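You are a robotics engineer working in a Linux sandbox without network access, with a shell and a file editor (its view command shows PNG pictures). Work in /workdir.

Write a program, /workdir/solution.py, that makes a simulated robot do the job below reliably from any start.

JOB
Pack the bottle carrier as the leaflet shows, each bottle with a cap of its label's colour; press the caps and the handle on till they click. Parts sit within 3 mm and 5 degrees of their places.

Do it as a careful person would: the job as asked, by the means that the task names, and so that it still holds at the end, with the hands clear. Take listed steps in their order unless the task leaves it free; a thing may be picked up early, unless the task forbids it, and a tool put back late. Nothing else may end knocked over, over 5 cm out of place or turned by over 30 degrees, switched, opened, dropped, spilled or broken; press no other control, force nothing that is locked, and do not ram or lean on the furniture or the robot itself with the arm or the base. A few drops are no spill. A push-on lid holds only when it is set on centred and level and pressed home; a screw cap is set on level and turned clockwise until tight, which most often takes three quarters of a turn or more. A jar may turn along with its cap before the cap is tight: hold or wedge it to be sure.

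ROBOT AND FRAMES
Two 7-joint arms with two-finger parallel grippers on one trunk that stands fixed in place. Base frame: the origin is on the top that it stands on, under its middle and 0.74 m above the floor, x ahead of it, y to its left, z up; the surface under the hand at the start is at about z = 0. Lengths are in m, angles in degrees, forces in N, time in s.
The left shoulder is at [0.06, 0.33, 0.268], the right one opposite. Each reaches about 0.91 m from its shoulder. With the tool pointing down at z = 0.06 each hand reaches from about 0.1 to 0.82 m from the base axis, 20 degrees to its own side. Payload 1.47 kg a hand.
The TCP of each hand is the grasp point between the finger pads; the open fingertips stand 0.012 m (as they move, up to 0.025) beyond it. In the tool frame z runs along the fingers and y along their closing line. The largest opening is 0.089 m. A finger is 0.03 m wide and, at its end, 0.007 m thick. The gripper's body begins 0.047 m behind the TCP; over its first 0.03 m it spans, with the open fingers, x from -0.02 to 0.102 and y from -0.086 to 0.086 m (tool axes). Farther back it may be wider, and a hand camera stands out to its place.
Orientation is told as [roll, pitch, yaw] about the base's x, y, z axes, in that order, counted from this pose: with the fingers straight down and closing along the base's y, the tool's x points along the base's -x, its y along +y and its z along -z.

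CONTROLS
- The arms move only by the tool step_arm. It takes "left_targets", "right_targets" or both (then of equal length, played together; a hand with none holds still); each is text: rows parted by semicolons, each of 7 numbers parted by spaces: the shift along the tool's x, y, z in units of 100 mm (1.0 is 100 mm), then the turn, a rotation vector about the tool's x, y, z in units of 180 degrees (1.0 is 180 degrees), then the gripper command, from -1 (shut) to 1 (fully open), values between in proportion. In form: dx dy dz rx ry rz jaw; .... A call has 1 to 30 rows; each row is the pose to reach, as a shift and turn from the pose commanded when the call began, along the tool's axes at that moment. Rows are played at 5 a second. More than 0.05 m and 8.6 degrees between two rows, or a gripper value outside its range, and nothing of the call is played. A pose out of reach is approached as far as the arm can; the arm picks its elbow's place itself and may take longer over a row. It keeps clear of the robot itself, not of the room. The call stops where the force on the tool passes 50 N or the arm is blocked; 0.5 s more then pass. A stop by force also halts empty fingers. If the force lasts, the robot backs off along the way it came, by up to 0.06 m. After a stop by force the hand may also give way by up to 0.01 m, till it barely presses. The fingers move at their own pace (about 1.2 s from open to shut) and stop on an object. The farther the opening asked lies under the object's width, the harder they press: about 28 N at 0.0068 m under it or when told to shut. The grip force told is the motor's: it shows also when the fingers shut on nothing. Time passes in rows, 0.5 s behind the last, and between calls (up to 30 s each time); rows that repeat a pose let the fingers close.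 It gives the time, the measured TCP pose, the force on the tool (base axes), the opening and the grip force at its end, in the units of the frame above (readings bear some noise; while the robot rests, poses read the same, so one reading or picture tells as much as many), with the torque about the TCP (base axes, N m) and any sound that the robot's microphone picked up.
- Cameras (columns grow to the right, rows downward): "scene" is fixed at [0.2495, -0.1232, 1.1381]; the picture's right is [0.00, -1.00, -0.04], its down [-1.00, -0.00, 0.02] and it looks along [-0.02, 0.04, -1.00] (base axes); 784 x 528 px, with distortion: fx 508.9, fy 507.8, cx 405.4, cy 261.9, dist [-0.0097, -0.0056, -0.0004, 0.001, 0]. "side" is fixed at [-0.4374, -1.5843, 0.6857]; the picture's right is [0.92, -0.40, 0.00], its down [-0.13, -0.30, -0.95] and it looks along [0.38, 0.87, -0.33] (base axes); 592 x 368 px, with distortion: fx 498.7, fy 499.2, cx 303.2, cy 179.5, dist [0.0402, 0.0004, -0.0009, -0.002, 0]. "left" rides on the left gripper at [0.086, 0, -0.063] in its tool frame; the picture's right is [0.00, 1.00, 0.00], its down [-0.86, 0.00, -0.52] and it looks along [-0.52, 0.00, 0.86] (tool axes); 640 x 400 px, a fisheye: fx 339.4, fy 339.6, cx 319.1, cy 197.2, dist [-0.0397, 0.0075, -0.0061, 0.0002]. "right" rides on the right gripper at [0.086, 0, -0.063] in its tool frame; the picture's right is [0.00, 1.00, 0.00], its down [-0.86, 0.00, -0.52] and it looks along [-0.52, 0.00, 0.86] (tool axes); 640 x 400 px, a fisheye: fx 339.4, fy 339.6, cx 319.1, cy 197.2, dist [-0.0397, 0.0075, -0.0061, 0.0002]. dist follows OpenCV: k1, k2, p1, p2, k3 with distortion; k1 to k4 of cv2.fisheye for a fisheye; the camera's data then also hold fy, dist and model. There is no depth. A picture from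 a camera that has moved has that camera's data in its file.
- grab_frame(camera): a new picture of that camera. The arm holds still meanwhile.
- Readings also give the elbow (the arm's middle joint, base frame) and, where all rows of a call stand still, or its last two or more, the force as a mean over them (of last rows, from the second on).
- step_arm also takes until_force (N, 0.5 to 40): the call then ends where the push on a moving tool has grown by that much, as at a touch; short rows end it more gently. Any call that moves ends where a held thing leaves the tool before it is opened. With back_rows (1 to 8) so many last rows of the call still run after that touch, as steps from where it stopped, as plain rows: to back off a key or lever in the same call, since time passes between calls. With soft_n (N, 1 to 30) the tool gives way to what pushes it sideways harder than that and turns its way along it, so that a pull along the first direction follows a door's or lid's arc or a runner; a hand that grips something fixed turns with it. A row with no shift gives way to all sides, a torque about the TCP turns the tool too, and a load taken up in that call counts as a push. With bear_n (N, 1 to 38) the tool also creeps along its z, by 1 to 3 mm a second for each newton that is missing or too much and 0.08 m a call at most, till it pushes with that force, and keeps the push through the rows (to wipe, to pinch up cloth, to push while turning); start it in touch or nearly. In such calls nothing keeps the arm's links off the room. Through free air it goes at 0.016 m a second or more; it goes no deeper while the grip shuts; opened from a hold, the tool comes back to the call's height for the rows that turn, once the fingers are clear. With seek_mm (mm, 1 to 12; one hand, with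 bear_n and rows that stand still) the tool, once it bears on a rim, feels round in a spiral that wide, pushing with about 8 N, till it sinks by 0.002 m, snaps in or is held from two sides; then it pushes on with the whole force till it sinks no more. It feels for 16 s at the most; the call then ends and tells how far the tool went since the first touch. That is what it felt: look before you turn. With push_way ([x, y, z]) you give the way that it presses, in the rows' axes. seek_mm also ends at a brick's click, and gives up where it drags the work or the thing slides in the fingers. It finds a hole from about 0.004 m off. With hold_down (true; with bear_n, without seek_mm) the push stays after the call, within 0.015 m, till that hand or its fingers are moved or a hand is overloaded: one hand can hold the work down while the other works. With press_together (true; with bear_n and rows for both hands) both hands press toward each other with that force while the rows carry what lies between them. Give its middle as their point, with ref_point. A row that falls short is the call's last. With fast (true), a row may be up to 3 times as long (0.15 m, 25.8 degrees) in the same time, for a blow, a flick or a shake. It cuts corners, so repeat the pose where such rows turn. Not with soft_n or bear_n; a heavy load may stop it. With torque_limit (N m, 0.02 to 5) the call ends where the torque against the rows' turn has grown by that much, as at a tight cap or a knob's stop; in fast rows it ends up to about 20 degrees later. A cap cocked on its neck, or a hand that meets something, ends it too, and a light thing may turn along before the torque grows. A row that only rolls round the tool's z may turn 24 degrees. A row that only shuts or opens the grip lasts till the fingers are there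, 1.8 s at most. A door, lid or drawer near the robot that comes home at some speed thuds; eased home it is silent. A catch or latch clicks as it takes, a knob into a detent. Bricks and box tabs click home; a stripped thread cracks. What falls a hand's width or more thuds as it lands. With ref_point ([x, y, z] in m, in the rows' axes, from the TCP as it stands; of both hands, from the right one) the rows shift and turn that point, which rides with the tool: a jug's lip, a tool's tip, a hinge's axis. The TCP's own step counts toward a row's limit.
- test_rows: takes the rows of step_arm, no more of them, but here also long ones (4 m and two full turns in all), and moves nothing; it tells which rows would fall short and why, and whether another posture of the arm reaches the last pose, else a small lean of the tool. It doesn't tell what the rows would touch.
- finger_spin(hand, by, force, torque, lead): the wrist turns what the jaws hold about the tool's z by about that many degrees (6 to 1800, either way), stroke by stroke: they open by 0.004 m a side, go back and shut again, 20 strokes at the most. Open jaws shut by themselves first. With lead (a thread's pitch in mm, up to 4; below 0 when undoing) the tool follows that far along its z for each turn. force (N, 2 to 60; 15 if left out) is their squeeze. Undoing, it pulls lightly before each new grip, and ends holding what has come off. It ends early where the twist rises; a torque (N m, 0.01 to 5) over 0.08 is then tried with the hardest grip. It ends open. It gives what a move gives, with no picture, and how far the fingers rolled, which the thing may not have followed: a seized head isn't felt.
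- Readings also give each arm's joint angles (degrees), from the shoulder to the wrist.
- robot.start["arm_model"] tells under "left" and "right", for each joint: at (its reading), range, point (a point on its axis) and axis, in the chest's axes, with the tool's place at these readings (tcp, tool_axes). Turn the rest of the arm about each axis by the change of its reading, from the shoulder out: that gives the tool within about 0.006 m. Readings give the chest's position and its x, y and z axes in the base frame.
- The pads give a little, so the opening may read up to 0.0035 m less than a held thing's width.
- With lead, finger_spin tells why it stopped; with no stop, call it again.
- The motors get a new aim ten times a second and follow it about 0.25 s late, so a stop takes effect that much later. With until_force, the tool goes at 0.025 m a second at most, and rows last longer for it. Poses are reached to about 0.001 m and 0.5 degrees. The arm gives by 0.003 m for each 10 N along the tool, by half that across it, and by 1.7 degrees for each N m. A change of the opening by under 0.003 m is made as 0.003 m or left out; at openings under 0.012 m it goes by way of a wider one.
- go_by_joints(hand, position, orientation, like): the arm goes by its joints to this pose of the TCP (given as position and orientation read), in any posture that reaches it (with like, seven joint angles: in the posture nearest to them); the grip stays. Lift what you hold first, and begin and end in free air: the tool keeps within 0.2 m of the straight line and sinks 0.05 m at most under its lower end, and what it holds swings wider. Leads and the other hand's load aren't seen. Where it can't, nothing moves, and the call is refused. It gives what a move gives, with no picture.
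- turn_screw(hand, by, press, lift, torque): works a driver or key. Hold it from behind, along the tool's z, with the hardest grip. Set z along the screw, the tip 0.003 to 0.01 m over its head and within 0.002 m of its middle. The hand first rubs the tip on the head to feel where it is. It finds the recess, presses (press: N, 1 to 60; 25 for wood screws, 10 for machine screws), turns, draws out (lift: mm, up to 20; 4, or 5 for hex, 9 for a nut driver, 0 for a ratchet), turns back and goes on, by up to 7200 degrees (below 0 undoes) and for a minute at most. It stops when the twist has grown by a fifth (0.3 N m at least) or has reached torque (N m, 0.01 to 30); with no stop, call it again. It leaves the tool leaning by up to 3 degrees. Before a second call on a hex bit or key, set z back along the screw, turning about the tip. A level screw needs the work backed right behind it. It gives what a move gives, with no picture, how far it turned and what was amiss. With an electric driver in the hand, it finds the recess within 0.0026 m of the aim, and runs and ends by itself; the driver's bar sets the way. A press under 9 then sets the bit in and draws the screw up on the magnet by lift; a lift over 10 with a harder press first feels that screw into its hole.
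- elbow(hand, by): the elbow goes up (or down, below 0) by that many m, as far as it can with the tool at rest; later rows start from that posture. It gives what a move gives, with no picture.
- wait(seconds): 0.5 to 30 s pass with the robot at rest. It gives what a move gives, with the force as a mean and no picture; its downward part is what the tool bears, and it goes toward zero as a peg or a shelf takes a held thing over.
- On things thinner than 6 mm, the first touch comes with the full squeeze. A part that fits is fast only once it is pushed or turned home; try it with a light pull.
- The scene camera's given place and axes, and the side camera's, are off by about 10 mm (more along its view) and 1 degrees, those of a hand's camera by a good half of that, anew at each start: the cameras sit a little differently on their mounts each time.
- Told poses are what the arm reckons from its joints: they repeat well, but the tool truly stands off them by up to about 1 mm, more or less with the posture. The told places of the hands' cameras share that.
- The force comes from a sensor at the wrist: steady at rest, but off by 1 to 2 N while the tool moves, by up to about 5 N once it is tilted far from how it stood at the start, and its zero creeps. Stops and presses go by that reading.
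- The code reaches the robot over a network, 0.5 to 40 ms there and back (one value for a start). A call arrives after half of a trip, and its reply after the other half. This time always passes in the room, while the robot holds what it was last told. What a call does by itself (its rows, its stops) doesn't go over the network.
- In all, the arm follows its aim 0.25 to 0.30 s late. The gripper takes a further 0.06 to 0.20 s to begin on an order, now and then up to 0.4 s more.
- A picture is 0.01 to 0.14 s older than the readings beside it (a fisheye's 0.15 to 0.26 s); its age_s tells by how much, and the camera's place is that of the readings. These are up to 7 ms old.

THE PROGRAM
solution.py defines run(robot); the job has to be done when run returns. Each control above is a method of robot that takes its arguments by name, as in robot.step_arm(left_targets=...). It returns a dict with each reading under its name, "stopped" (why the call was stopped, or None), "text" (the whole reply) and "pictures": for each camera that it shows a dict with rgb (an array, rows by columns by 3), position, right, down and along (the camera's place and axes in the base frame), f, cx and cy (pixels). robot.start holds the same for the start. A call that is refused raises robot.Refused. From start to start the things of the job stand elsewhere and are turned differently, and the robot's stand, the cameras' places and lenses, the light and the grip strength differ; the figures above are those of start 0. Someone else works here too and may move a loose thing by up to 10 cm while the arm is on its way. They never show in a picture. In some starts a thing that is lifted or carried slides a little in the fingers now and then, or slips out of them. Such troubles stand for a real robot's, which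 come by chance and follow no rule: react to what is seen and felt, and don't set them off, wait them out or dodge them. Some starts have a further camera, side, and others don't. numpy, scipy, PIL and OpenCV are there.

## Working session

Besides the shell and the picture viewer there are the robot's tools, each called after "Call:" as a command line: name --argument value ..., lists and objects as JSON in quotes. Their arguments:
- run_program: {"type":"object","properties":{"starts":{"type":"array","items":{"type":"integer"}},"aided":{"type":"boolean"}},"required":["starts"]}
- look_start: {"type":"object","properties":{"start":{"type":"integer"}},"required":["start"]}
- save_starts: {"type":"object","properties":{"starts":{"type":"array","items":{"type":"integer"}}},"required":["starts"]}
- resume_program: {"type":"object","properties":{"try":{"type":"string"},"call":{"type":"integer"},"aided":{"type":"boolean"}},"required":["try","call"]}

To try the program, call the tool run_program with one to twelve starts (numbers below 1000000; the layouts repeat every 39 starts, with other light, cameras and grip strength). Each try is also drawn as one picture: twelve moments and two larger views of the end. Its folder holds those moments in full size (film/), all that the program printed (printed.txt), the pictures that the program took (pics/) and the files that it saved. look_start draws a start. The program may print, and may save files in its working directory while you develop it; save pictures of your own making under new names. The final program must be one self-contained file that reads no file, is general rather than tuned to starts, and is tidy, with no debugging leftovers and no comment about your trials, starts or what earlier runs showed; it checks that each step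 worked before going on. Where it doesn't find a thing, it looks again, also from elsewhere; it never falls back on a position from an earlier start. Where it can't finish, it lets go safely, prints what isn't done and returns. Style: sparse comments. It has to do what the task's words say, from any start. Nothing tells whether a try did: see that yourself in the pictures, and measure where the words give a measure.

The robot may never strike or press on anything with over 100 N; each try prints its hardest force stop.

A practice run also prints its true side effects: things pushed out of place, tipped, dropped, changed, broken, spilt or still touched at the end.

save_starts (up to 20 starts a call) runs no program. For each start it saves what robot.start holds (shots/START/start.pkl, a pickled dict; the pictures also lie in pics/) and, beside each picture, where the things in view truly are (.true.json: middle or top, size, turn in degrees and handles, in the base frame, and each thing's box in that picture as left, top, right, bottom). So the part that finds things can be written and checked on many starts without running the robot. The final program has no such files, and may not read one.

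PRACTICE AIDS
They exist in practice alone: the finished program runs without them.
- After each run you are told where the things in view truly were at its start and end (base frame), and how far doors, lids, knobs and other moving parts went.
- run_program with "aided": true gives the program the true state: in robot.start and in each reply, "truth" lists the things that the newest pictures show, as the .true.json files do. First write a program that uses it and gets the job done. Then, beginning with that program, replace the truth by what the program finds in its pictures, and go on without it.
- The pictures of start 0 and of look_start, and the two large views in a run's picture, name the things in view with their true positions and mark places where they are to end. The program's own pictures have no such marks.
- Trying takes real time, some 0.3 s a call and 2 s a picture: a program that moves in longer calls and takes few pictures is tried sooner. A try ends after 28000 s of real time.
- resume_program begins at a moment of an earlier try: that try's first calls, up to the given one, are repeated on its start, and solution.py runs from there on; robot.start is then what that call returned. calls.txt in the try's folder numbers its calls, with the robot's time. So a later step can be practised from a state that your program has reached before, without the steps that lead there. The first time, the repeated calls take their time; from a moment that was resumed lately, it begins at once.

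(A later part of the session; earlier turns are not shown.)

```bash
cd /workdir && cat src/j_hands.py
```

```text
# ---------------------------------------------------------------- picking parts up and setting them down

CAP_SEAT, HANDLE_SEAT = 0.1024, 0.1677
SLIDES = ((0, 0, 0), (0, -0.005, 0), (0, -0.01, 0), (0.004, 0, 0), (-0.004, 0, 0), (-0.008, 0, 0), (0.004, -0.005, 0),
          (0, 0, 4), (0, 0, -4), (0, 0, 9), (0, 0, -9))  # ahead, up and swing of a part in the fingers
LET_GO = {"long": 0.036, "short": 0.005}  # how far above its seat a divider is released


class BoxedIn(Trouble):
    """No hand has room to take a part."""


def measure(shot, thing, others, side, degrees):
    """The place of a thing in a close picture, which has to show it about where it is expected."""
    trial = thing.at(thing.T)
    share, length = fit([(shot, trial, others)], [resting(trial, side, degrees, 0.0006, 0.05)], (10, 5, 2.5))[0]
    if share < 0.25 or length < 15:
        raise Trouble(f"the {thing} is not where it was")
    return trial.T


def pads_on(load):
    """Where the fingers press on their load, in its frame: y along their closing line, z up as it was picked."""
    R = rests_of(load.kind)[load.was].T[:3, :3].T
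    return pose(apply(inv(load.T), (0, 0, tip(load.width) - 0.01)), R)


class Hands(Survey):
    def ways_to_seat(self, room, kind, seat, G):
        low = shift(z=LET_GO.get(kind, 0)) @ seat
        ways = [way_down(F @ G, OVER - low[2, 3]) for F in copies(kind, low)]
        return room.visits(ways, GRIP[kind].width + 0.008 * (kind not in HALF))

    def choose_hold(self, things, step, direct):
        """Yields an arm, a part, a hold and the way to it; if direct, such that the part can go to its seat."""
        kind, seat, ways = step.kind, self.world.one("carrier").T @ step.T, {}
        room, holds = functools.cache(self.world.room), {t: list(holds_for(kind, t.tipped)) for t in things}

        @functools.cache
        def putting(hand, i):
            G = list(holds_for(kind, 0))[i].G
            if abs(G[0, 3]) > 0.07:  # held by its very end, a part cannot be aimed well
                return np.inf
            return next(self.ways_to_seat(room(hand), kind, seat, G), (np.inf,))[0]

        def taking(option):
            hand, thing, i = option
            onward, hold = putting(hand, i) if direct else 0, holds[thing][i]
            if not np.isfinite(onward):
                return np.inf
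            found = room(hand, thing).visits([way_to_take(thing.at(F), hold.approach) for F in copies(kind, thing.T)], hold.width + OPEN)
            cost, first = next(found, (np.inf, None))
            ways[option] = itertools.chain([first], (way for _, way in itertools.islice(found, 1)))
            return cost + onward

        options = [(hold.cost + 0.3 * arm.parked + arm.failures, (arm.hand, thing, i)) for arm in self.arms.values()
                   for thing in things if not (direct and thing.tipped) for i, hold in enumerate(holds[thing])]
        for _, (hand, thing, i) in cheapest(options, taking):
            for way in ways[hand, thing, i]:
                yield self.arms[hand], thing, holds[thing][i], way, direct

    def go_over(self, step, aside):
        """Brings a hand over a part for this step; gives the arm, the part, the hold and whether it is direct."""
        world = self.world
        for _ in range(5):
            self.need("carrier")
            things = [t for t in self.need(step.kind, step.colour) if not aside or apart(t.T, step.T)[0] < 0.03]
            choices = (itertools.islice(self.choose_hold(things, step, direct), 12) for direct in (True, False)[aside:])
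            for arm, thing, hold, way, direct in itertools.chain.from_iterable(choices):
                room, arm.opening = world.room(arm.hand), hold.width + OPEN
                if path := self.plan(arm, room, way[0], way[1:]):
                    break
            else:
                for thing in things:
                    self.checked = []
                    self.view(thing.middle, 0.35)
                    if thing not in self.checked:
                        world.forget(thing)
                raise BoxedIn(f"no hand can take the {step}")
            before, loose, self.checked = thing.at(way[1] @ inv(hold.approach)), list(world.things), []
            in_view = not thing.tipped and sight_of(arm.preview(way[0]), thing, [])[0] > 0.97
            if not in_view:
                self.view(thing.middle, 0.3, [arm.hand])
                if not (path := self.plan(arm, room, way[0], way[1:])):
                    continue
            arm.travel(path, room)
            if in_view:
                self.look(arm)
            source = thing if thing in loose else world.source_of(thing)
            if source not in self.checked:
                world.forget(source)
                continue
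            poses = [F for t in world.supply(step.kind, step.colour) for F in copies(step.kind, t.T)]
            near = [F for F in poses if apart(F, before.T)[0] < 0.02 and apart(F, before.T)[1] < 20]
            if near:
                thing = thing.at(min(near, key=lambda F: apart(F, before.T)[1]))
                way = way_to_take(thing, hold.approach)
                if next(world.room(arm.hand, thing).visits([way], arm.opening), None):
                    arm.way = way
                    return arm, thing, hold, direct
        raise Trouble(f"the {step} was not found where it was looked for")

    def take(self, step, aside=False):
        """Lifts a part for this step, or that very part to set it aside; gives the arm and whether it suits the seat."""
        world, kind = self.world, step.kind
        arm, thing, hold, direct = self.go_over(step, aside)
        back = unit(arm.way[0][:3, 3] - arm.way[1][:3, 3])
        arm.move(arm.way[0])
        arm.lower(shift(*0.04 * back) @ arm.way[1])
        T = thing.T
        if not thing.tipped:
            shot = arm.look()
            others = world.beside(thing) + [fingers_in(shot)]
            T = measure(shot, thing, others, 0.003, 0 if thing.colour else 2)
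            if kind in HALF:
                T = by_end(thing.at(T), sight_end(shot, thing.at(T), others))
        there = T @ hold.approach
        arm.move(shift(*0.025 * back) @ there)
        if thing.tipped and kind != "bottle" and arm.land(shift(z=-0.001) @ there, 3, 0.005, there[2, 3] + 0.003):
            arm.line(shift(z=0.0005) @ arm.pose)
        else:
            arm.lower(there)
        arm.grip(0)
        if not arm.holds(hold.width):
            arm.grip(hold.width + OPEN)
            world.forget(world.source_of(thing))
            raise Trouble(f"the fingers did not close on the {step}")
        held = from_vec(to_vec(inv(arm.pose) @ there) * (1, 0, 1, 0, 1, 0)) @ inv(hold.G)
        arm.load, arm.sighting = Thing(kind, step.colour, held, hand=arm.hand), None
        arm.load.width, arm.load.was = hold.width, thing.tipped
        world.lift(thing)
        arm.back_out()
        self.check_grip(arm)
        return arm, direct

    @staticmethod
    def check_grip(arm):
        if not arm.holds(arm.load.width):
            raise Trouble(f"the {arm.load} left the fingers")

    def check_load(self, arm, shot):
        """Measures how the part lies in the fingers, where it may have slid down or swung."""
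        self.check_grip(arm)
        load, tried = arm.load, []
        if load.kind in HALF and load.was < 2:
            if not load.was and (sighting := sight_end(shot, load, self.world.around(shot))) is not None:
                self.note("end", apply(inv(load.T), by_end(load, sighting)[:3, 3])[0], arm)  # dev
                arm.sighting, load.place.T = sighting, by_end(load, sighting)
            return
        loose = 0.05 if load.kind == "cap" else 1  # a cap is too small to show its distance, and too light to swing
        pads = pads_on(load)
        for x, z, swing in SLIDES:
            trial = load.at(load.T)
            trial.place.expect((0.003 * loose, 0.0004, 0.003, 0.3, 2 * loose, 0.1), pads)
            trial.place.T = load.T @ pads @ shift(x * loose, 0, z) @ turn(EY, swing * loose) @ inv(pads)
            share, _ = fit([(shot, trial, self.world.around(shot))], [trial.place], (8, 4, 2.5))[0]
            tried.append((share - 2 * apart(trial.T, load.T)[0], trial))
        share, best = max(tried, key=lambda t: t[0])
        if share > 0.3:
            arm.load = best
        return share  # dev

    def let_go(self, arm, wider=0.008):
        arm.grip(arm.load.width + wider)
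        arm.load = None
        arm.back_out()

    def free_spots(self, room, size):
        """Yields (cost, spot) for places on the table with room for a part of that size."""
        spots = np.array(list(itertools.product(np.arange(0.15, 0.7, 0.035), np.arange(-0.7, 0.71, 0.035), [0])))
        on_top = table_in(self.overview)
        spots = spots[np.all([on_top(spots + d) for d in 0.12 * circle(8)], 0)]
        cloud = room.cloud[::5] * (1, 1, 0)
        space = np.array([spacing(cloud, spot) for spot in spots]) - size / 2
        costs = 4 * ramp(space, 0.1, 0.02) + 2 * np.linalg.norm(spots - (0.45, 0, 0), axis=1)
        return [(costs[i], spots[i]) for i in np.argsort(costs) if space[i] > 0.02][:40]

    def set_down(self, arm):
        """Sets the load on a free spot; one that had fallen a quarter turn nearer to standing, if the hand can."""
        world, load, room = self.world, arm.load, self.world.room(arm.hand)

        def onward(way):
            part = load.at(way[1] @ load.T)
            holds = list(holds_for(part.kind, part.tipped))[:20]
            ways = [way_to_take(part, hold.approach) for hold in holds]
            return next(room.visits(ways, holds[0].width + OPEN, [hold.cost for hold in holds]), (9,))[0]

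        for tipped in sorted({max(load.was - 1, 0), load.was}):
            rest = rests_of(load.kind)[tipped].T
            spots = self.free_spots(room, np.ptp(load.cloud, axis=0).max())
            ways = [way_down(planar(x, y, yaw) @ rest @ inv(load.T), OVER) for _, (x, y, _) in spots for yaw in range(0, 360, 30)]
            visits = room.visits(ways, load.width + OPEN, [cost for cost, _ in spots for _ in range(12)])
            for _, way in itertools.islice(cheapest(itertools.islice(visits, 60), onward), 10):
                if path := self.plan(arm, room, way[0], way[1:]):
                    arm.travel(path, room)
                    self.check_load(arm, arm.look())
                    spot, arm.way = way[1] @ load.T, way
                    low = spot @ inv(arm.load.T)
                    for height, step in ((0.012, 0.04), (-0.004, 0.002)):
                        if arm.land(shift(z=height) @ low, 3, step, low[2, 3] + 0.002):
                            break
                    self.check_grip(arm)
                    world.leave(load, spot)
                    return self.let_go(arm, OPEN)
        raise Trouble(f"there is no place to set the {load} down")

    def lay_down(self, arm):
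        """Lowers the load onto whatever is under it, and lets go."""
        arm.way = arm.aim, shift(z=0.015 - arm.aim[2, 3]) @ arm.aim
        if arm.holds(arm.load.width):
            arm.land(arm.way[1], 3, 0.04, 0)
        self.let_go(arm, OPEN)

    def make_room(self, step):
        """Sets aside the loose part that stands closest to a part for this step."""
        wanted = [apply(t.T, t.cloud[::7]) for t in self.need(step.kind, step.colour)]
        loose = [t for t in self.world.things if t.kind in GRIP and (t.kind, t.colour) != (step.kind, step.colour)]
        gaps = [(min(spacing(apply(t.T, t.cloud[::7]), cloud) for cloud in wanted), t) for t in loose]
        for _, thing in cheapest([(gap, t) for gap, t in gaps if gap < 0.12], lambda t: 0):
            with contextlib.suppress(BoxedIn):
                return self.set_down(self.take(thing, True)[0])

    def fetch(self, step):
        """Gives the arm that holds this step's part, ready for its seat; stands it up or moves it first if need be."""
        refusals = 0
        for _ in range(8):
            try:
                arm, direct = self.take(step)
            except BoxedIn:
                refusals += 1
                if refusals > 2:
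                    raise
                if refusals == 2:
                    self.make_room(step)
                continue
            if direct:
                return arm
            self.set_down(arm)
        raise Trouble(f"the {step} could not be taken in a way that suits its seat")
```

```bash
cd /workdir && cat src/k_job.py; cat src/z_dev.py
```

```text
# ---------------------------------------------------------------- the job

ENTRY = {"long": RIM - FLOOR, "short": RIM - FLOOR, "bottle": RIM - FLOOR, "cap": 0.125 - CAP_SEAT,
         "handle": PEG - HANDLE_SEAT}  # how far above its seat a part first meets the carrier
NEAR_TRIES = 0.001 * np.array([(-1.2, 0), (-2.2, 0), (-1.7, 0.8), (-1.7, -0.8), (-4, 0), (-6, 0), (-8.5, 0)])
FAR_TRIES = 0.001 * np.array([(1.3, 0)] + 4 * [(0, 1), (0, -1), (-1, 0), (2.5, 0)])  # a step along, a place across
SPIRAL = np.r_[[0 * EZ], 0.001 * circle(4), 0.002 * circle(8)]


def steps_for(order):
    """Each part with its seat in the carrier's frame, in the leaflet's order."""
    cells = [(colour, shift(CELL_X * (i - 1), y, FLOOR)) for i, colour in enumerate(order) for y in both(CELL_Y)]
    return ([Thing("long", T=shift(z=FLOOR))] + [Thing("short", T=planar(x, 0, 90, FLOOR)) for x in both(CELL_Y)]
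            + [Thing("bottle", colour, T) for colour, T in cells]
            + [Thing("cap", colour, T @ shift(z=CAP_SEAT)) for colour, T in cells]
            + [Thing("handle", T=shift(z=HANDLE_SEAT))])


class Stuck(Exception):
    """The job cannot go on."""


class Job(Hands):
    unsure = None  # the arm that has yet to press the last part home
    fallen = None  # a part that has yet to be found again, where it left the fingers

    def lookouts(self, arm, room, T):
        """Poses near T from which the hand's camera has the carrier in view past the load, the best first."""
        carrier, ahead = self.world.one("carrier"), np.cross(EZ, T[:3, 1])

        def worth(P):
            shot = arm.preview(P)
            others = self.world.around(shot, arm.load, carrier)
            seen = min(sight_of(shot, carrier, others)[0], len(outline_of(shot, carrier, others)[0]) / 400, 0.6)
            clear = np.isfinite(room.strain(P)) and room.free([P], arm.gap, arm.load) > 0.015
            if arm.load.kind in HALF:
                behind = 9 * end_line(shot, arm.load, np.linspace(-0.012, 0.012, 9))
                seen -= 0.25 * in_the_way(shot, self.world.around(shot)[1:], behind).any()
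            return seen * clear - apart(P, T)[0]

        aside = {"handle": both(0.075), "long": both(0.075), "short": (0, *both(0.1)), "bottle": (0, *both(0.06)), "cap": [0]}
        offsets = itertools.product((0, *both(0.04), *both(0.08), *both(0.12)), aside[arm.load.kind], (0, 0.04))
        return sorted((shift(*(x * ahead + y * T[:3, 1] + z * EZ)) @ T for x, y, z in offsets), key=worth, reverse=True)

    def measure_carrier(self, arm, shot, degrees):
        carrier = self.world.one("carrier")
        C = measure(shot, carrier, self.world.around(shot, arm.load, carrier), 0.0012, degrees)
        carrier.place.T = planar(*C[:2, 3], yaw_of(C))
        return C

    def go_to_seat(self, arm, step):
        """Brings the part close over its seat; gives the seat as the hand's camera measures it there."""
        world, kind = self.world, step.kind
        for rank in range(5):
            carrier = self.need("carrier")[0]
            room, before = world.room(arm.hand), carrier.T
            for _, way in itertools.islice(self.ways_to_seat(room, kind, before @ step.T, inv(arm.load.T)), 6):
                if path := self.plan(arm, room, self.lookouts(arm, room, way[0])[rank], way):
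                    break
            else:
                raise Trouble(f"the {step} cannot be brought to its seat")
            arm.travel(path, room)
            local = min(copies(kind, step.T), key=lambda F: apart(before @ F, way[1] @ arm.load.T)[1])
            shot = arm.look()
            self.check_load(arm, shot)
            if not world.follow(shot, carrier, arm.load):
                world.forget(carrier)
            elif apart(carrier.T, before)[0] < 0.012:
                break
        else:
            raise Trouble("the carrier was not found where it was looked for")
        over = shift(z=ENTRY[kind] + (0.014 if kind in ("bottle", "handle") else 0.022)) @ carrier.T @ local @ inv(arm.load.T)
        corks = [self.cork_in(arm, shot, carrier.T, local)] if kind == "cap" else []
        arm.move(pose((*over[:2, 3], arm.aim[2, 3]), over[:3, :3]))
        arm.way = way
        arm.lower(over)
        shot = arm.look()
        self.check_load(arm, shot)
        C = self.measure_carrier(arm, shot, 0.4)
        if kind == "cap":
            local = next((F for F in [self.cork_in(arm, shot, C, local), *corks] if F is not None), None)
            if local is None:
                raise Trouble(f"the top of the {step.colour} bottle is not to be seen")
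        return C @ local

    @staticmethod
    def cork_in(arm, shot, C, local):
        """A cap's seat in the frame of the carrier at C, as the cork of its bottle shows it; None if it does not."""
        bottle = Thing("bottle", T=C @ local @ shift(z=-CAP_SEAT), parts=shape("bottle")[-1:])
        try:
            return inv(C) @ measure(shot, bottle, [fingers_in(shot), arm.load], 0.0015, 0) @ shift(z=CAP_SEAT)
        except Trouble:
            return None

    def height(self, arm, seat, point=(0, 0, 0)):
        """How far a point of the load is above the level of its seat."""
        return apply(inv(seat) @ arm.pose @ arm.load.T, point)[2]

    def aim_load(self, arm, L, point):
        """Brings the load to the pose L, till that point of it is as near sideways as the arm gets."""
        T = L @ inv(arm.load.T)
        for _ in range(3):
            arm.line(T)
            miss = apply(inv(L) @ arm.pose @ arm.load.T, point) - point
            if abs(miss[1]) < 0.0003:
                break
            T = shift(*L[:3, 1] * -miss[1]) @ T

    def gauge_on_rim(self, arm, seat):
        """Rests each end of a divider on the rim beside its groove, which shows how it hangs in the fingers.

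        Tells whether it hung level enough for that to be sure."""
        kind, lows = arm.load.kind, []
        rim, held, span = seat @ shift(0, 0.02 if kind == "long" else 0.006, ENTRY[kind]), inv(arm.load.T), HALF[kind] - 0.009
        up = self.height(arm, rim)
        arm.line(rim @ shift(z=up) @ held)
        for end in (-1, 1):
            arm.line(rim @ shift(end * 0.009, 0, up) @ held)
            free = arm.wrench  # dev
            if not arm.land(rim @ shift(end * 0.009, 0, -0.014) @ held, 2, 0.002, (rim @ held)[2, 3] + 0.001):
                raise Trouble(f"the {arm.load} did not meet the rim")
            self.note("rim", end * 0.001, arm, seat, end * span * EX, free)  # dev
            lows.append(self.height(arm, rim, end * span * EX))
            up = self.height(arm, rim) + 0.007
            arm.line(rim @ shift(end * 0.009, 0, up) @ held)
        arm.line(rim @ shift(z=up) @ held)
        pads = pads_on(arm.load)
        slope = (lows[1] - lows[0]) / (2 * span)
        sunk = np.mean(lows) + slope * pads[0, 3]
        arm.load.place.T = arm.load.T @ pads @ shift(z=-sunk) @ turn(EY, np.degrees(slope)) @ inv(pads)
        arm.load.place.T = by_end(arm.load, arm.sighting)
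        return abs(slope) < 0.016

    def slot_in(self, arm, seat):
        """Sets one corner of a divider in its groove, then the other, and lowers it."""
        if not any(self.gauge_on_rim(arm, seat) for _ in range(3)):
            raise Trouble(f"the {arm.load} does not hang level")
        kind, held = arm.load.kind, inv(arm.load.T)
        near, rim = HALF[kind] * EX, ENTRY[kind]
        tilt = np.degrees(0.0035 / HALF[kind])

        def corner_at(x, y, z, pitch, yaw=0.0):
            return seat @ shift(HALF[kind] + x, y, rim + z) @ turn(EZ, yaw) @ turn(EY, pitch) @ shift(-HALF[kind])

        def sinks(depth):
            free = arm.wrench
            arm.line(shift(z=-depth) @ arm.aim)
            self.note("peck", depth, arm, seat, near * (1 if depth < 0.0062 else -1), free)  # dev
            met = (arm.wrench - free)[2] > 1.8 or (arm.wrench - free)[3:] @ seat[:3, 1] > 0.16
            if met:
                arm.line(shift(z=depth) @ arm.aim)
            return not met

        for x, centre in NEAR_TRIES:
            self.aim_load(arm, corner_at(x, centre, 0.002, tilt), near)
            if sinks(0.006):
                break
        else:
            raise Trouble(f"the {arm.load} did not find its groove")
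        y = apply(inv(seat) @ arm.pose @ arm.load.T, near)[1]
        held = shift(y=(arm.aim - arm.pose)[:3, 3] @ seat[:3, 1]) @ held  # the arm stands a little off its aim
        for misses, (ahead, side) in enumerate(FAR_TRIES + (0, centre)):
            x += ahead
            if misses and ahead > 0:  # the corner may push the carrier round
                arm.line(corner_at(x, y, -0.004, tilt) @ held)
                before = self.world.one("carrier").T
                self.measure_carrier(arm, arm.look(), 1.5)
                seat = self.world.one("carrier").T @ inv(before) @ seat
                x, y, _ = apply(inv(seat) @ arm.aim @ inv(held), near) - near
            yaw = np.degrees((y - side) / 2 / HALF[kind])
            arm.line(corner_at(x, y, -0.004, tilt, yaw) @ held)
            if sinks(0.0065):
                break
        else:
            raise Trouble(f"the {arm.load} did not find its second groove")
        free = arm.wrench
        arm.line(corner_at(x - 0.0004, y, -0.009, 0, yaw) @ held)
        self.note("level", 0, arm, seat, -near, free)  # dev
        if misses and (arm.wrench - free)[3:] @ seat[:3, 1] > 0.17:
            raise Trouble(f"the {arm.load} turned in the fingers")
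        low = corner_at(x - 0.0004, y, LET_GO[kind] - rim, 0, yaw) @ held
        for wide in (0.0012, 0.0018, 0.0025, 0.0025):
            touched = arm.feel(low, 4, 0.003)
            self.note("down", wide, arm, seat, 0 * EX)  # dev
            if not touched or arm.pose[2, 3] < low[2, 3] + 0.004:
                return
            here = pose((*low[:2, 3], arm.pose[2, 3]), low[:3, :3])
            arm.play([shift(*wide * d - 0.004 * EZ) @ here for d in circle(10)] + [here])
            self.note("wig", wide, arm, seat, 0 * EX)  # dev
        raise Trouble(f"the {arm.load} sticks")

    def push_in(self, arm, seat, tries):
        """Feels for the opening, and lowers the part till it rests within reach of its seat."""
        kind, held = arm.load.kind, inv(arm.load.T)
        arm.line(shift(z=ENTRY[kind] + 0.003) @ seat @ held)
        miss = (arm.pose @ arm.load.T - seat)[:3, 3] * (1, 1, 0)
        for offset in SPIRAL[:tries]:
            here = shift(*offset - miss) @ seat
            arm.line(shift(z=ENTRY[kind] + 0.003) @ here @ held)
            free = arm.wrench  # dev
            if not arm.feel(shift(z=ENTRY[kind] - 0.007) @ here @ held, 3.5, 0.0015):
                arm.feel(shift(z=-0.003) @ here @ held, 5, 0.004)
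            self.note("push", offset[0], arm, seat, 0 * EX, free)  # dev
            if self.height(arm, seat) < min(ENTRY[kind] / 2, 0.012):
                return
            arm.line(pose((*arm.aim[:2, 3], (shift(z=ENTRY[kind] + 0.003) @ here @ held)[2, 3]), arm.aim[:3, :3]))
        raise Trouble(f"the {arm.load} did not go in")

    def press(self, arm, point, force):
        """Presses on a point of the carrier's frame with the fingertips; gives how far above it they stopped."""
        world = self.world
        at, room = apply(world.one("carrier").T, point), world.room(arm.hand)
        arm.opening, ways = 0.0, []
        for yaw, pitch in itertools.product(range(0, 360, 15), (0, -15, 15, 30)):
            T = planar(*at[:2], yaw, at[2] + 0.006) @ FLIP @ turn(EY, pitch) @ shift(-0.013 * np.sign(-pitch), 0, -tip(0))
            ways.append(way_down(T, OVER - at[2] + 0.01))
        turns = [abs(bearing(arm.hand, way[0])[3] - arm.bearing[3]) / 200 for way in ways]
        for _, way in itertools.islice(room.visits(ways, 0.0, turns), 20):
            if path := self.plan(arm, room, way[0], way[1:]):
                break
        else:
            raise Trouble("the fingertips cannot get there")
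        arm.travel(path, room)
        arm.grip(0)
        arm.way = way
        arm.feel(way[1], force, 0.01) or arm.feel(shift(z=-0.012 - 0.0007 * force) @ way[1], force, 0.0015)
        height = arm.pose[2, 3] - way[1][2, 3] + 0.006
        arm.back_out()
        return height

    def press_home(self, arm, step):
        """Presses on a part in its seat till it is home, as its height or its click tells."""
        kind, snaps = step.kind, arm.snaps
        top = apply(step.T, ({"long": 0.012, "short": 0.025}.get(kind, 0), 0, HEIGHT[kind]))
        for force in (38, 40, 40) if kind in ("cap", "handle") else (8, 15, 25):
            height = self.press(arm, top, force)
            self.note("height", height, arm)  # dev
            if arm.snaps > snaps or -0.001 < height < (0.0032 if kind == "cap" else 0.005):
                return True
            if height < 0:
                return False
        raise Stuck(f"the {step} stays {1000 * height:.0f} mm too high")

    def pack(self, step, attempt):
        kind = step.kind
        arm = next((arm for arm in self.arms.values() if arm.load), None) or self.fetch(step)
        seat = self.go_to_seat(arm, step)
        snaps = arm.snaps
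        if kind in HALF:
            self.slot_in(arm, seat)
        else:
            self.push_in(arm, seat, 13 if attempt else 5)
        if kind in ("cap", "handle") and arm.snaps == snaps:
            arm.feel(shift(z=-0.014) @ arm.aim, 17, 0.001)
        self.check_grip(arm)
        self.unsure = None if kind == "bottle" or (kind == "cap" and arm.snaps > snaps) else arm
        self.world.packed.append(step)
        self.let_go(arm)

    def recover(self, step):
        """After a mishap: backs the hands out, and notes a part that has left the fingers."""
        for arm in self.arms.values():
            if arm.load:
                arm.grip(0)
            if arm.load and not arm.holds(arm.load.width):
                self.fallen, arm.load = arm.load.at(arm.pose @ arm.load.T), None
                print(f"The {self.fallen} fell")
                seats = [carrier.T @ step.T for carrier in self.world.all("carrier") if str(self.fallen) == str(step)]
                if any(np.linalg.norm((self.fallen.T - seat)[:2, 3]) < 0.012 for seat in seats):
                    self.world.packed.append(step)
                    self.unsure = arm
                else:
                    self.world.leave(self.fallen)
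            arm.back_out()

    def try_step(self, step, attempt):
        """Carries a step on from wherever it stands."""
        world = self.world
        if attempt:
            self.recover(step)
        for arm in self.arms.values():
            if arm.load and (arm.load.was or str(arm.load) != str(step) or attempt % 3 == 0):
                arm.failures += 1.5
                self.set_down(arm)
        if step not in world.packed:
            if self.fallen:
                part, self.fallen = self.fallen, None
                self.view(part.T[:3, 3] * (1, 1, 0), 0.4)
                self.search(part.kind, part.colour, world.due[part.kind, part.colour])
            self.pack(step, attempt)
        if self.unsure and not self.press_home(self.unsure, step):
            world.packed.remove(step)
            world.leave(step)
            self.fallen = step.at(world.one("carrier").T @ step.T)
            raise Trouble("it is not in its seat")
        self.unsure = self.fallen = None

    def persist(self, name, action):
        """Repeats an action, which is told the number of the attempt, till it goes through."""
        for attempt in range(9):
            try:
                return action(attempt)
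            except Trouble as trouble:
                print(f"{name}: {trouble}")
                if isinstance(trouble, Blocked):
                    self.world.wall = self.world.wall @ shift(y=-0.015)
        raise Stuck(f"the {name} failed too often")

    def stand_clear(self):
        """Sets down whatever is still held, failing a free spot right where it is, and takes both arms aside."""
        for action, arm in itertools.product((Arm.back_out, self.set_down, self.lay_down, self.park), self.arms.values()):
            try:
                if arm.load or action in (Arm.back_out, self.park):
                    action(arm)
            except Trouble as trouble:
                print(trouble)

    def work(self):
        steps = steps_for(COLOURS)
        try:
            self.persist("look round", lambda _: self.prepare())
            steps = steps_for(self.order or COLOURS)
            del steps[:len(self.world.packed)]  # dev
            while steps:
                self.persist(steps[0], functools.partial(self.try_step, steps[0]))
                steps.pop(0)
        except Stuck as reason:
            print(f"Stopped: {reason}")
        self.stand_clear()
        print("Not done: " + ", ".join(map(str, steps)) if steps else "The carrier is packed.")


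def run(robot):
    Job(robot).work()


# ---- development only
import pickle, time, traceback, os
np.set_printoptions(suppress=True, precision=2, linewidth=220)
DEV = dict(n=0, t=0, job=None, pics=0, cpu=time.process_time())
def pv(T): v = to_vec(T); return np.r_[v[:3] * 1e3, np.degrees(v[3:])].round(2)
_print = print
def say(*a): _print(f"[{DEV['n']} t{DEV['t']:.0f} p{DEV['pics']}]", *a, file=open('log.txt', 'a'), flush=True)
def print(*a, **k): say('!!', *a); _print(*[str(x)[:130] for x in a])
_call = Arm.call
def call(self, control, **k):
    r = _call(self, control, **k); DEV['n'] += 1; DEV['t'] = r.get('time', DEV['t'])
    if r.get('heard'): say('   heard', r['heard'])
    if control == 'test_rows' and 'short' in r['text']: say('   test_rows', r['text'][:150])
    if control == 'go_by_joints': say('   UNTWIST', self.hand, self.joints, r[self.hand + '_joint angles'], r['stopped'])
    if control == 'elbow': say('   elbow', self.hand, k['by'], r[self.hand + '_elbow'])
    if control == 'grab_frame': DEV['pics'] += 1; DEV['pic'] = r['pictures'][k['camera']]
    return r
Arm.call = call
_look = Arm.look
def look(self):
    s = _look(self); j = DEV['job']; s.n = DEV['pics']; w = j.world
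    ok, jpg = cv2.imencode('.png', DEV['pic']['rgb'][..., ::-1])
    pickle.dump(dict(pic={**DEV['pic'], 'rgb': None}, png=jpg, hand=self.hand, tool=s.base, gap=s.gap, upset=w.upset, mount=self.mount.T, slots=list(w.slots), due=dict(w.due),
                     things=[(t.kind, t.colour, t.T) for t in w.things], packed=[(t.kind, t.colour, t.T) for t in w.packed],
                     load=self.load and (self.load.kind, self.load.colour, self.load.T)), open(f"s{s.n:03d}.pkl", 'wb'))
    return s
Arm.look = look
def wrap(cls, name, show):
    f = getattr(cls, name) if cls else globals()[name]
    def g(*a, **k):
        r = f(*a, **k); m = show(r, *a)
        if m: say(name, *m)
        return r
    setattr(cls, name, g) if cls else globals().__setitem__(name, g)
def brief(t): return f"{(t.colour or '')[:1]}{t.kind[:3]}{'^' * t.tipped}({t.T[0,3]*1e3:.0f},{t.T[1,3]*1e3:.0f})"
_see = World.see
def see(self, shot, load=None):
    old = {id(t): (t, t.T) for t in self.things}; r = _see(self, shot, load)
    m = ['+' + brief(t) for t in self.things if id(t) not in old] + ['-' + brief(t) for t, _ in old.values() if t not in self.things]
    m += ['~' + brief(t) + '%.0f' % (1e3 * apart(t.T, T)[0]) for t, T in old.values() if apart(t.T, T)[0] > 0.008]
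    if m: say('see', shot.hand, *m)
    return r
World.see = see
wrap(Survey, 'calibrate', lambda r, s, arm: (arm.hand, pv(arm.mount.T), pv(s.world.one('carrier').T)))
wrap(Survey, 'prepare', lambda r, s: (s.order, *[brief(t) for t in s.world.things]))
wrap(Hands, 'go_over', lambda r, s, step, aside: ('=====', str(step), r[0].hand, brief(r[1]), 'direct' if r[3] else 'INDIRECT', bearing(r[0].hand, r[0].way[1])))
wrap(Hands, 'set_down', lambda r, s, arm: (brief(s.world.things[-1]), arm.bearing))
wrap(Hands, 'check_load', lambda r, s, arm, shot: r is not None and (round(r, 2), pv(arm.load.T @ FLIP), arm.gap))
wrap(Job, 'go_to_seat', lambda r, s, arm, step: (bearing(arm.hand, arm.aim),))
wrap(None, 'measure', lambda r, shot, thing, *a: (str(thing), pv(inv(thing.T) @ r)))
def note(self, what, x, arm, seat=None, point=None, free=None):
    if seat is None: return say('  ', what, round(x * 1e3, 1))
    w = arm.wrench - (0 if free is None else free); R = seat[:3, :3]
    say('  ', what, round(x * 1e3, 1), 'at', (apply(inv(seat) @ arm.pose @ arm.load.T, point) - point) * 1e3, 'rot', pv(inv(seat) @ arm.pose @ arm.load.T)[3:], 'F', w[:3] @ R, 'M', w[3:] @ R)
Hands.note = note
wrap(Arm, 'grip', lambda r, s, o: (o, s.gap, s.reply[s.hand + '_finger_force']))
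def plain(t): return t and (t.kind, t.colour, t.T, (getattr(t, 'width', 0), getattr(t, 'was', 0)))
def dump(j, i):
    w = j.world
    st = dict(upset=w.upset, fallen=plain(j.fallen), order=j.order, slots=w.slots, wall=w.wall, due=w.due, things=[plain(t) for t in w.things], packed=[plain(t) for t in w.packed],
              arms={h: {**{k: v for k, v in vars(a).items() if k not in ('robot', 'mount', 'load', 'reply', 'shot', 'other')}, 'reply': {k: v for k, v in a.reply.items() if k not in ('pictures',)}, 'mount': a.mount.T, 'load': plain(a.load)} for h, a in j.arms.items()})
    pickle.dump(st, open(f"state{DEV['n']}.pkl", 'wb'))
def restore(j, st):
    w = j.world; j.order = st['order']; w.slots = st['slots']; w.wall = st['wall']; w.due = st['due']; w.upset = st.get('upset', False); f = st.get('fallen'); j.fallen = f and Thing(*f[:3])
    for k in HALF: w.due.setdefault((k, None), sum(s[0] == k for s in w.slots))
    w.packed += [Thing(k, c, T) for k, c, T, _ in st['packed']]; w.things = [w.model(k, c).at(T) for k, c, T, _ in st['things']]
    for t in w.things: t.merit = 1
    for h, a in j.arms.items():
        d = dict(st['arms'][h]); a.mount.T = d.pop('mount'); l = d.pop('load'); a.load = l and Thing(l[0], l[1], l[2], hand=h); vars(a).update(d)
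        if 'wrist_sense' in d: a.sense = np.array([-1 if h == 'left' else 1] * 6 + [d['wrist_sense']])
        if l: a.load.width, a.load.was = l[3] if isinstance(l[3], tuple) else (GRIP[l[0]].width, 0)
    j.look_from_above()
    for a in j.arms.values(): a.look()
_pack = Job.try_step
def pack(self, step, *a):
    if a[0] == 0: DEV['n0'] = DEV['n']
    if len(self.world.packed) >= DROPS.get('until', 99) and a[0] == 0: raise Stuck('dev until')
    if DEV['n'] - DEV['n0'] > 330: raise Stuck('dev limit')
    dump(self, 0); say('pack', str(step)); return _pack(self, step, *a)
Job.try_step = pack
STATE = None
_prepare = Survey.prepare
def prepare(self):
    if STATE is None: return _prepare(self)
    import base64; restore(self, pickle.loads(base64.b64decode(STATE)))
Survey.prepare = prepare
_init = Survey.__init__
def init(self, robot):
    if STATE is not None:
        import base64; st = pickle.loads(base64.b64decode(STATE))
        robot.start = {**st['arms']['left']['reply'], **robot.start, 'arm_model': {h: {'axis': [[0, 0, 1]] * 7} for h in HANDS}}
    _init(self, robot); DEV['job'] = self
Survey.__init__ = init
_run = run
def run(robot):
    try: _run(robot)
    except Exception as e: say(traceback.format_exc()); _print('CRASH', repr(e)[:150])
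    say('end cpu', round(time.process_time() - DEV['cpu']))
_slot = World.set_slot
def set_slot(self, slot, filled):
    if filled != (slot in self.slots): say('slot', slot, filled)
    _slot(self, slot, filled)
World.set_slot = set_slot
DROPS = {}
_check = Hands.check_grip
def check_grip(arm):
    _check(arm)
    j = DEV['job']; key = len(j.world.packed)
    if DROPS.get(key):
        x, y, z, pitch = DROPS[key].pop(0)
        if x is None:
            arm.line(shift(z=z - arm.aim[2, 3]) @ arm.aim @ turn(EY, pitch)); arm.grip(0.03); arm.call('wait', seconds=2); arm.grip(0); say('DEV DROP'); _check(arm)
        T = planar(x, y, 0, z) @ turn(EZ, bearing(arm.hand, shift(x, y))[1]) @ FLIP @ turn(EY, arm.bearing[4] + pitch)
        room = j.world.room(arm.hand); arm.travel(j.plan(arm, room, T), room); arm.grip(0.08); arm.call('wait', seconds=2); arm.grip(0); say('DEV DROP'); _check(arm)
Hands.check_grip = staticmethod(check_grip)
```

```bash
cd /workdir && head -c 3500 runs/048_start51/log.txt; echo ...; grep -n "body" runs/048_start51/calls.txt | head -3 | cut -c1-400; ls runs/048_start51 | head -20
```

```text
[4 t2 p2] see left +car(206,293) +gbot(219,731) +gbot(301,461) +rbot(93,451) +rbot(242,563) +bbot(130,574)
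[8 t8 p4] see right +lea(508,271) +bbot(368,244) +gcap(414,157) +bcap(434,-132) +bcap(430,20) +han(417,404)
[9 t8 p5] see None +rac(343,-28) +gcap(89,34) +rcap(163,110) +rcap(319,95)
[24 t39 p7]    elbow left 0.3 [-0.21, 0.3089, 0.392]
[26 t40 p8] see left ~gcap(70,62)34 ~rcap(148,138)32
[29 t47 p8]    elbow left 0.3 [-0.1831, 0.2939, 0.4351]
[31 t48 p9] see left ~rac(331,-22)14 ~rcap(302,119)29
[34 t55 p9] !! look round: the left arm stopped in row 18 (left hand): the arm was blocked (arm near the robot's body); the commanded pose is now the measured one
[38 t57 p11] see left ~rac(322,-6)18
[50 t71 p15]    elbow left 0.3 [-0.077, 0.334, 0.5317]
[52 t74 p15]    elbow left 0.3 [-0.161, 0.2811, 0.461]
[57 t82 p16]    elbow left 0.3 [-0.2071, 0.3429, 0.398]
[62 t90 p17]    elbow left 0.3 [-0.1812, 0.2781, 0.4349]
[67 t97 p18] !! look round: the left arm stopped in row 19 (left hand): the arm was blocked (arm near the robot's body); the commanded pose is now the measured one
[84 t116 p24]    elbow left 0.3 [-0.1312, 0.2201, 0.4681]
[89 t123 p25]    elbow left 0.3 [-0.2079, 0.327, 0.3977]
[94 t132 p26]    elbow left 0.3 [-0.1781, 0.26, 0.4321]
[99 t139 p27] !! look round: the left arm stopped in row 19 (left hand): the arm was blocked (arm near the robot's body); the commanded pose is now the measured one
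[116 t158 p33]    elbow left 0.3 [-0.1509, 0.2561, 0.465]
[121 t165 p34]    elbow left 0.3 [-0.2039, 0.364, 0.4001]
[130 t180 p36] !! look round: the left arm stopped in row 18 (left hand): the arm was blocked (arm near the robot's body); the commanded pose is now the measured one
[147 t200 p42]    elbow left 0.3 [-0.161, 0.282, 0.4611]
[152 t207 p43]    elbow left 0.3 [-0.2071, 0.3431, 0.399]
[157 t215 p44]    elbow left 0.3 [-0.181, 0.2761, 0.434]
[162 t223 p45] !! look round: the left arm stopped in row 18 (left hand): the arm was blocked (arm near the robot's body); the commanded pose is now the measured one
[178 t239 p51]    elbow left 0.3 [-0.0679, 0.3119, 0.536]
[180 t243 p51]    elbow left 0.3 [-0.1618, 0.2811, 0.4612]
[185 t250 p52]    elbow left 0.3 [-0.2071, 0.34, 0.398]
[190 t258 p53]    elbow left 0.3 [-0.1812, 0.2761, 0.4341]
[195 t266 p54] !! look round: the left arm stopped in row 18 (left hand): the arm was blocked (arm near the robot's body); the commanded pose is now the measured one
[212 t284 p60]    elbow left 0.3 [-0.163, 0.289, 0.4612]
[217 t291 p61]    elbow left 0.3 [-0.203, 0.369, 0.4009]
[226 t306 p63] !! look round: the left arm stopped in row 18 (left hand): the arm was blocked (arm near the robot's body); the commanded pose is now the measured one
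[243 t325 p69]    elbow left 0.3 [-0.1609, 0.28, 0.461]
[248 t332 p70]    elbow left 0.3 [-0.2071, 0.3409, 0.3999]
[253 t340 p71]    elbow left 0.3 [-0.1808, 0.2772, 0.4351]
[258 t348 p72] !! look round: the left arm stopped in row 19 (left hand): the arm was blocked (arm near the robot's body); the commanded pose is now the measured one
[275 t363 p78]    elbow left 0.3 [-0.024, 0.2651, 0.546]
[279 t369 p78]    elbow left 0.3 [-0.142, 0.2368, 0.4661]
[284 t376 p79]    elbow left 0.3 [-0.2089, 0.31, 0.3949]
[289 t385 p80]    elbow left 0.3 [-0.1841, 0.3149, 0.4379]
[294 t392 p81]    elbow left 0.3 [-0.211, 0.3049, 0.389]
[296 t393 p82] calibrate left [-5.02  1.21 13.03 -0.03  0.37  0.07] [206.96 292.37   0.     0.     0.    70.09]
[300 t400 p82]    elbow left 0.3 ...
calls.txt
film
film.png
log.txt
pics
printed.txt
s001.pkl
s002.pkl
s003.pkl
s004.pkl
s007.pkl
s008.pkl
s009.pkl
s010.pkl
s011.pkl
s012.pkl
s013.pkl
s016.pkl
s017.pkl
s018.pkl
```

```bash
cd /workdir && cat mock.py; cat ed.py; cat lg.sh lg2.sh; cat build.sh
```

```text
from dev import *
import dev, types
LAY=pickle.load(open('/workdir/lay.pkl','rb'))
class Refused(Exception): pass
def mock_job(k, verbose=False, jitter=None):
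    st=pickle.load(open(f'/workdir/shots/{k}/start.pkl','rb'))
    rb=types.SimpleNamespace(start=st,Refused=Refused)
    j=Job(rb); w=j.world; j.order=COLOURS; j.stats=dict(rows=0,parks=0,wall=9,apart=9)
    for kind,c,T in LAY[k]:
        if jitter is not None and kind=='carrier': T=shift(*jitter)@T
        if kind=='short': continue
        if kind=='long':
            sh=[U for q,_,U in LAY[k] if q=='short'][0]; T=planar(*T[:2,3],yaw_of(T))
            if apply(inv(T),sh[:3,3])[1]>0: T=T@turn(EZ,180)
            kind,T='rack',T@shift(y=-0.04)
        t=w.model(kind,c).at(T); t.merit=1; w.things.append(t)
        if kind=='leaflet':
            wall=T@inv(LEAN)@shift(y=0.22); ahead=-apply(inv(wall),list(SHOULDER.values()))[:,1].max(); w.wall=wall@shift(y=max(0,0.16-ahead))
    for a in j.arms.values(): a.shot=Shot(st['pictures'][a.hand],a.mount,a.hand,a.pose,a.gap); a.job=j; a.reply=dict(a.reply)
    return j
def play(self,path,**o):
    self.parked=False; j=self.job; j.stats['rows']+=len(path)+3; b=self.bearing[3]
    for T in path:
        n=bearing(self.hand,T)[3]; b=n+360*round((b-n)/360)
    j.stats['apart']=min(j.stats['apart'],self.off_other(path)); j.stats['wall']=min(j.stats['wall'],min(Room.off_wall(types.SimpleNamespace(hand=self.hand,wall=j.world.wall),T) for T in path))
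    T=self.aim=path[-1]; r=self.reply; h=self.hand
    r[h+'_position']=T[:3,3]; r[h+'_orientation']=Rotation.from_matrix(T[:3,:3]@DOWN).as_euler('xyz',degrees=True)
    r[h+'_joint angles']=[0]*6+[b*self.sense[6]]; r[h+'_elbow']=bones(h,T)[1]; r[h+'_finger_gap']=self.opening or getattr(self,'want',None) or 0
    return False
Arm.play=play
Arm.call=lambda self,c,**k: dict(self.reply,text='')
def look(self): self.job.checked+=self.job.world.things; return self.preview(self.aim)
Arm.look=look
Survey.look=lambda self,arm: arm.look()
def lfa(self): self.overview=Shot(self.robot.start['pictures']['scene'],Guess(np.eye(4),(0,)*6))
Survey.look_from_above=lfa
World.follow=lambda *a: True
dev.measure=lambda shot,thing,*a: thing.T
dev.sight_end=lambda *a: None
dev.seat_camera=lambda s: None
dev.fit=lambda *a: None
Hands.check_load=lambda *a: None
Job.slot_in=lambda self,arm,seat: arm.line(shift(z=LET_GO[arm.load.kind])@seat@inv(arm.load.T))
Job.push_in=lambda self,arm,seat,n: arm.line(seat@inv(arm.load.T))
Job.press_home=lambda self,arm,step: self.press(arm,apply(step.T,({'long': 0.012, 'short': 0.025}.get(step.kind, 0), 0, HEIGHT[step.kind])),8) is not None
_take=Job.take
def take(self,step,aside=False):
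    r,d=_take(self,step,aside); self.log.append(f"{r.hand[0]}{bearing(r.hand,r.aim)[4]:.0f}"+'*'*(not d)); return r,d
Job.take=take
_go=Job.go_over
def go_over(self,step,aside):
    r=_go(self,step,aside); r[0].want=r[2].width; return r
Job.go_over=go_over
_lg=Job.let_go
def let_go(self,arm,*x):
    _lg(self,arm,*x)
    for a in self.arms.values(): a.want=None
Job.let_go=let_go
def one(k,jitter=None):
    j=mock_job(k,jitter=jitter); j.log=[]; t0=time.time(); msg='ok'
    try:
        j.prepare()
        for step in steps_for(COLOURS):
            msg=str(step); j.try_step(step,0)
        for a in j.arms.values(): j.park(a)
        msg='ok'
    except Trouble as t: msg='FAIL '+msg+': '+str(t)
    return j,f"{k:2d} {msg} rows {j.stats['rows']} wall {j.stats['wall']:.3f} apart {j.stats['apart']:.2f} {time.time()-t0:.0f}s "+' '.join(j.log)
def two(k): return one(k)[1]
def from_state(run,n):
    st=pickle.load(open(rundir(run)+f'/state{n}.pkl','rb')); j=mock_job(int(run.split('.')[1])%39); w=j.world; j.log=[]
    w.slots,w.wall,w.due=st['slots'],st['wall'],st['due']; w.packed+=[Thing(k,c,T) for k,c,T,_ in st['packed']]; w.things=[w.model(k,c).at(T) for k,c,T,_ in st['things']]
    for h,a in j.arms.items():
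        d=st['arms'][h]; a.reply=dict(d['reply']); a.aim,a.opening,a.parked=d['aim'],d['opening'],d['parked']
    j.look_from_above(); return j
if __name__=='__main__':
    from multiprocessing import Pool
    ks=[int(a) for a in sys.argv[1:]] or range(39)
    for r in Pool(2).imap(two,ks): print(r,flush=True)
def sub(f,a,b):
    f='/workdir/src/'+f.replace('.py','')+'.py'; s=open(f).read(); assert s.count(a)==1,(f,s.count(a),a); open(f,'w').write(s.replace(a,b))
def between(f,a,b,new):
    f='/workdir/src/'+f.replace('.py','')+'.py'; s=open(f).read(); assert s.count(a)==1,(f,s.count(a),a); i=s.index(a); j=s.index(b,i+len(a)) if b else len(s); open(f,'w').write(s[:i]+new+s[j:])
#!/bin/bash
# lg.sh RUN [pattern]: short digest of each try of a run
for d in /workdir/runs/$(printf %03d $1)_start*; do echo "== $(basename $d) $(tail -1 $d/log.txt | cut -c1-40)"; grep -E "${2:-!!|thud|Error|crack}" $d/log.txt | cut -c1-${3:-170}; done
#!/bin/bash
grep -vE "elbow|push|check_load|measure carrier|go_to_seat|DEV DROP|left the fingers|\] pack |grip 0\.0|grip 0 0.0 |heard snap" /workdir/runs/$(printf %03d $1)_start$2*/log.txt | sed -n "${3:-1,90}p" | cut -c1-${4:-160}
#!/bin/bash
cd /workdir
if [ "$1" = final ]; then cat src/[a-y]_*.py | grep -v '# dev$' > solution.py; else cat src/[a-z]_*.py > solution.py; fi
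if [ -n "$1" ] && [ "$1" != final ]; then echo "STATE = '$(base64 -w0 $1)'" >> solution.py; fi
[ -n "$DROPS" ] && echo "DROPS = $DROPS" >> solution.py
python -m py_compile solution.py && python chk.py; wc -l solution.py
```

```bash
cd /workdir && sed -n 30,36p runs/048_start51/calls.txt | cut -c1-330; echo; sed -n 288,296p runs/048_start51/calls.txt | cut -c1-250; grep -l "robot's body" runs/*/log.txt | head -20; grep -ho "blocked ([^)]*)" runs/*/log.txt | sort | uniq -c
```

```text
30 48.3 s wait
31 48.3 s grab_frame
32 48.8 s test_rows
33 53.2 s step_arm
34 54.8 s step_arm
35 55.8 s wait
36 55.8 s grab_frame

288 383.6 s step_arm
289 384.8 s elbow
290 385.8 s wait
291 385.8 s grab_frame
292 386.3 s test_rows
293 391.3 s step_arm
294 392.2 s elbow
295 393.2 s wait
296 393.2 s grab_frame
runs/028_start10/log.txt
runs/028_start33/log.txt
runs/036_start22/log.txt
runs/038_start35/log.txt
runs/039_start35/log.txt
runs/044_start40/log.txt
runs/045_start39/log.txt
runs/048_start111/log.txt
runs/048_start51/log.txt
runs/048_start92/log.txt
      8 blocked (arm near the robot's body)
      9 blocked (forearm on something outside)
```

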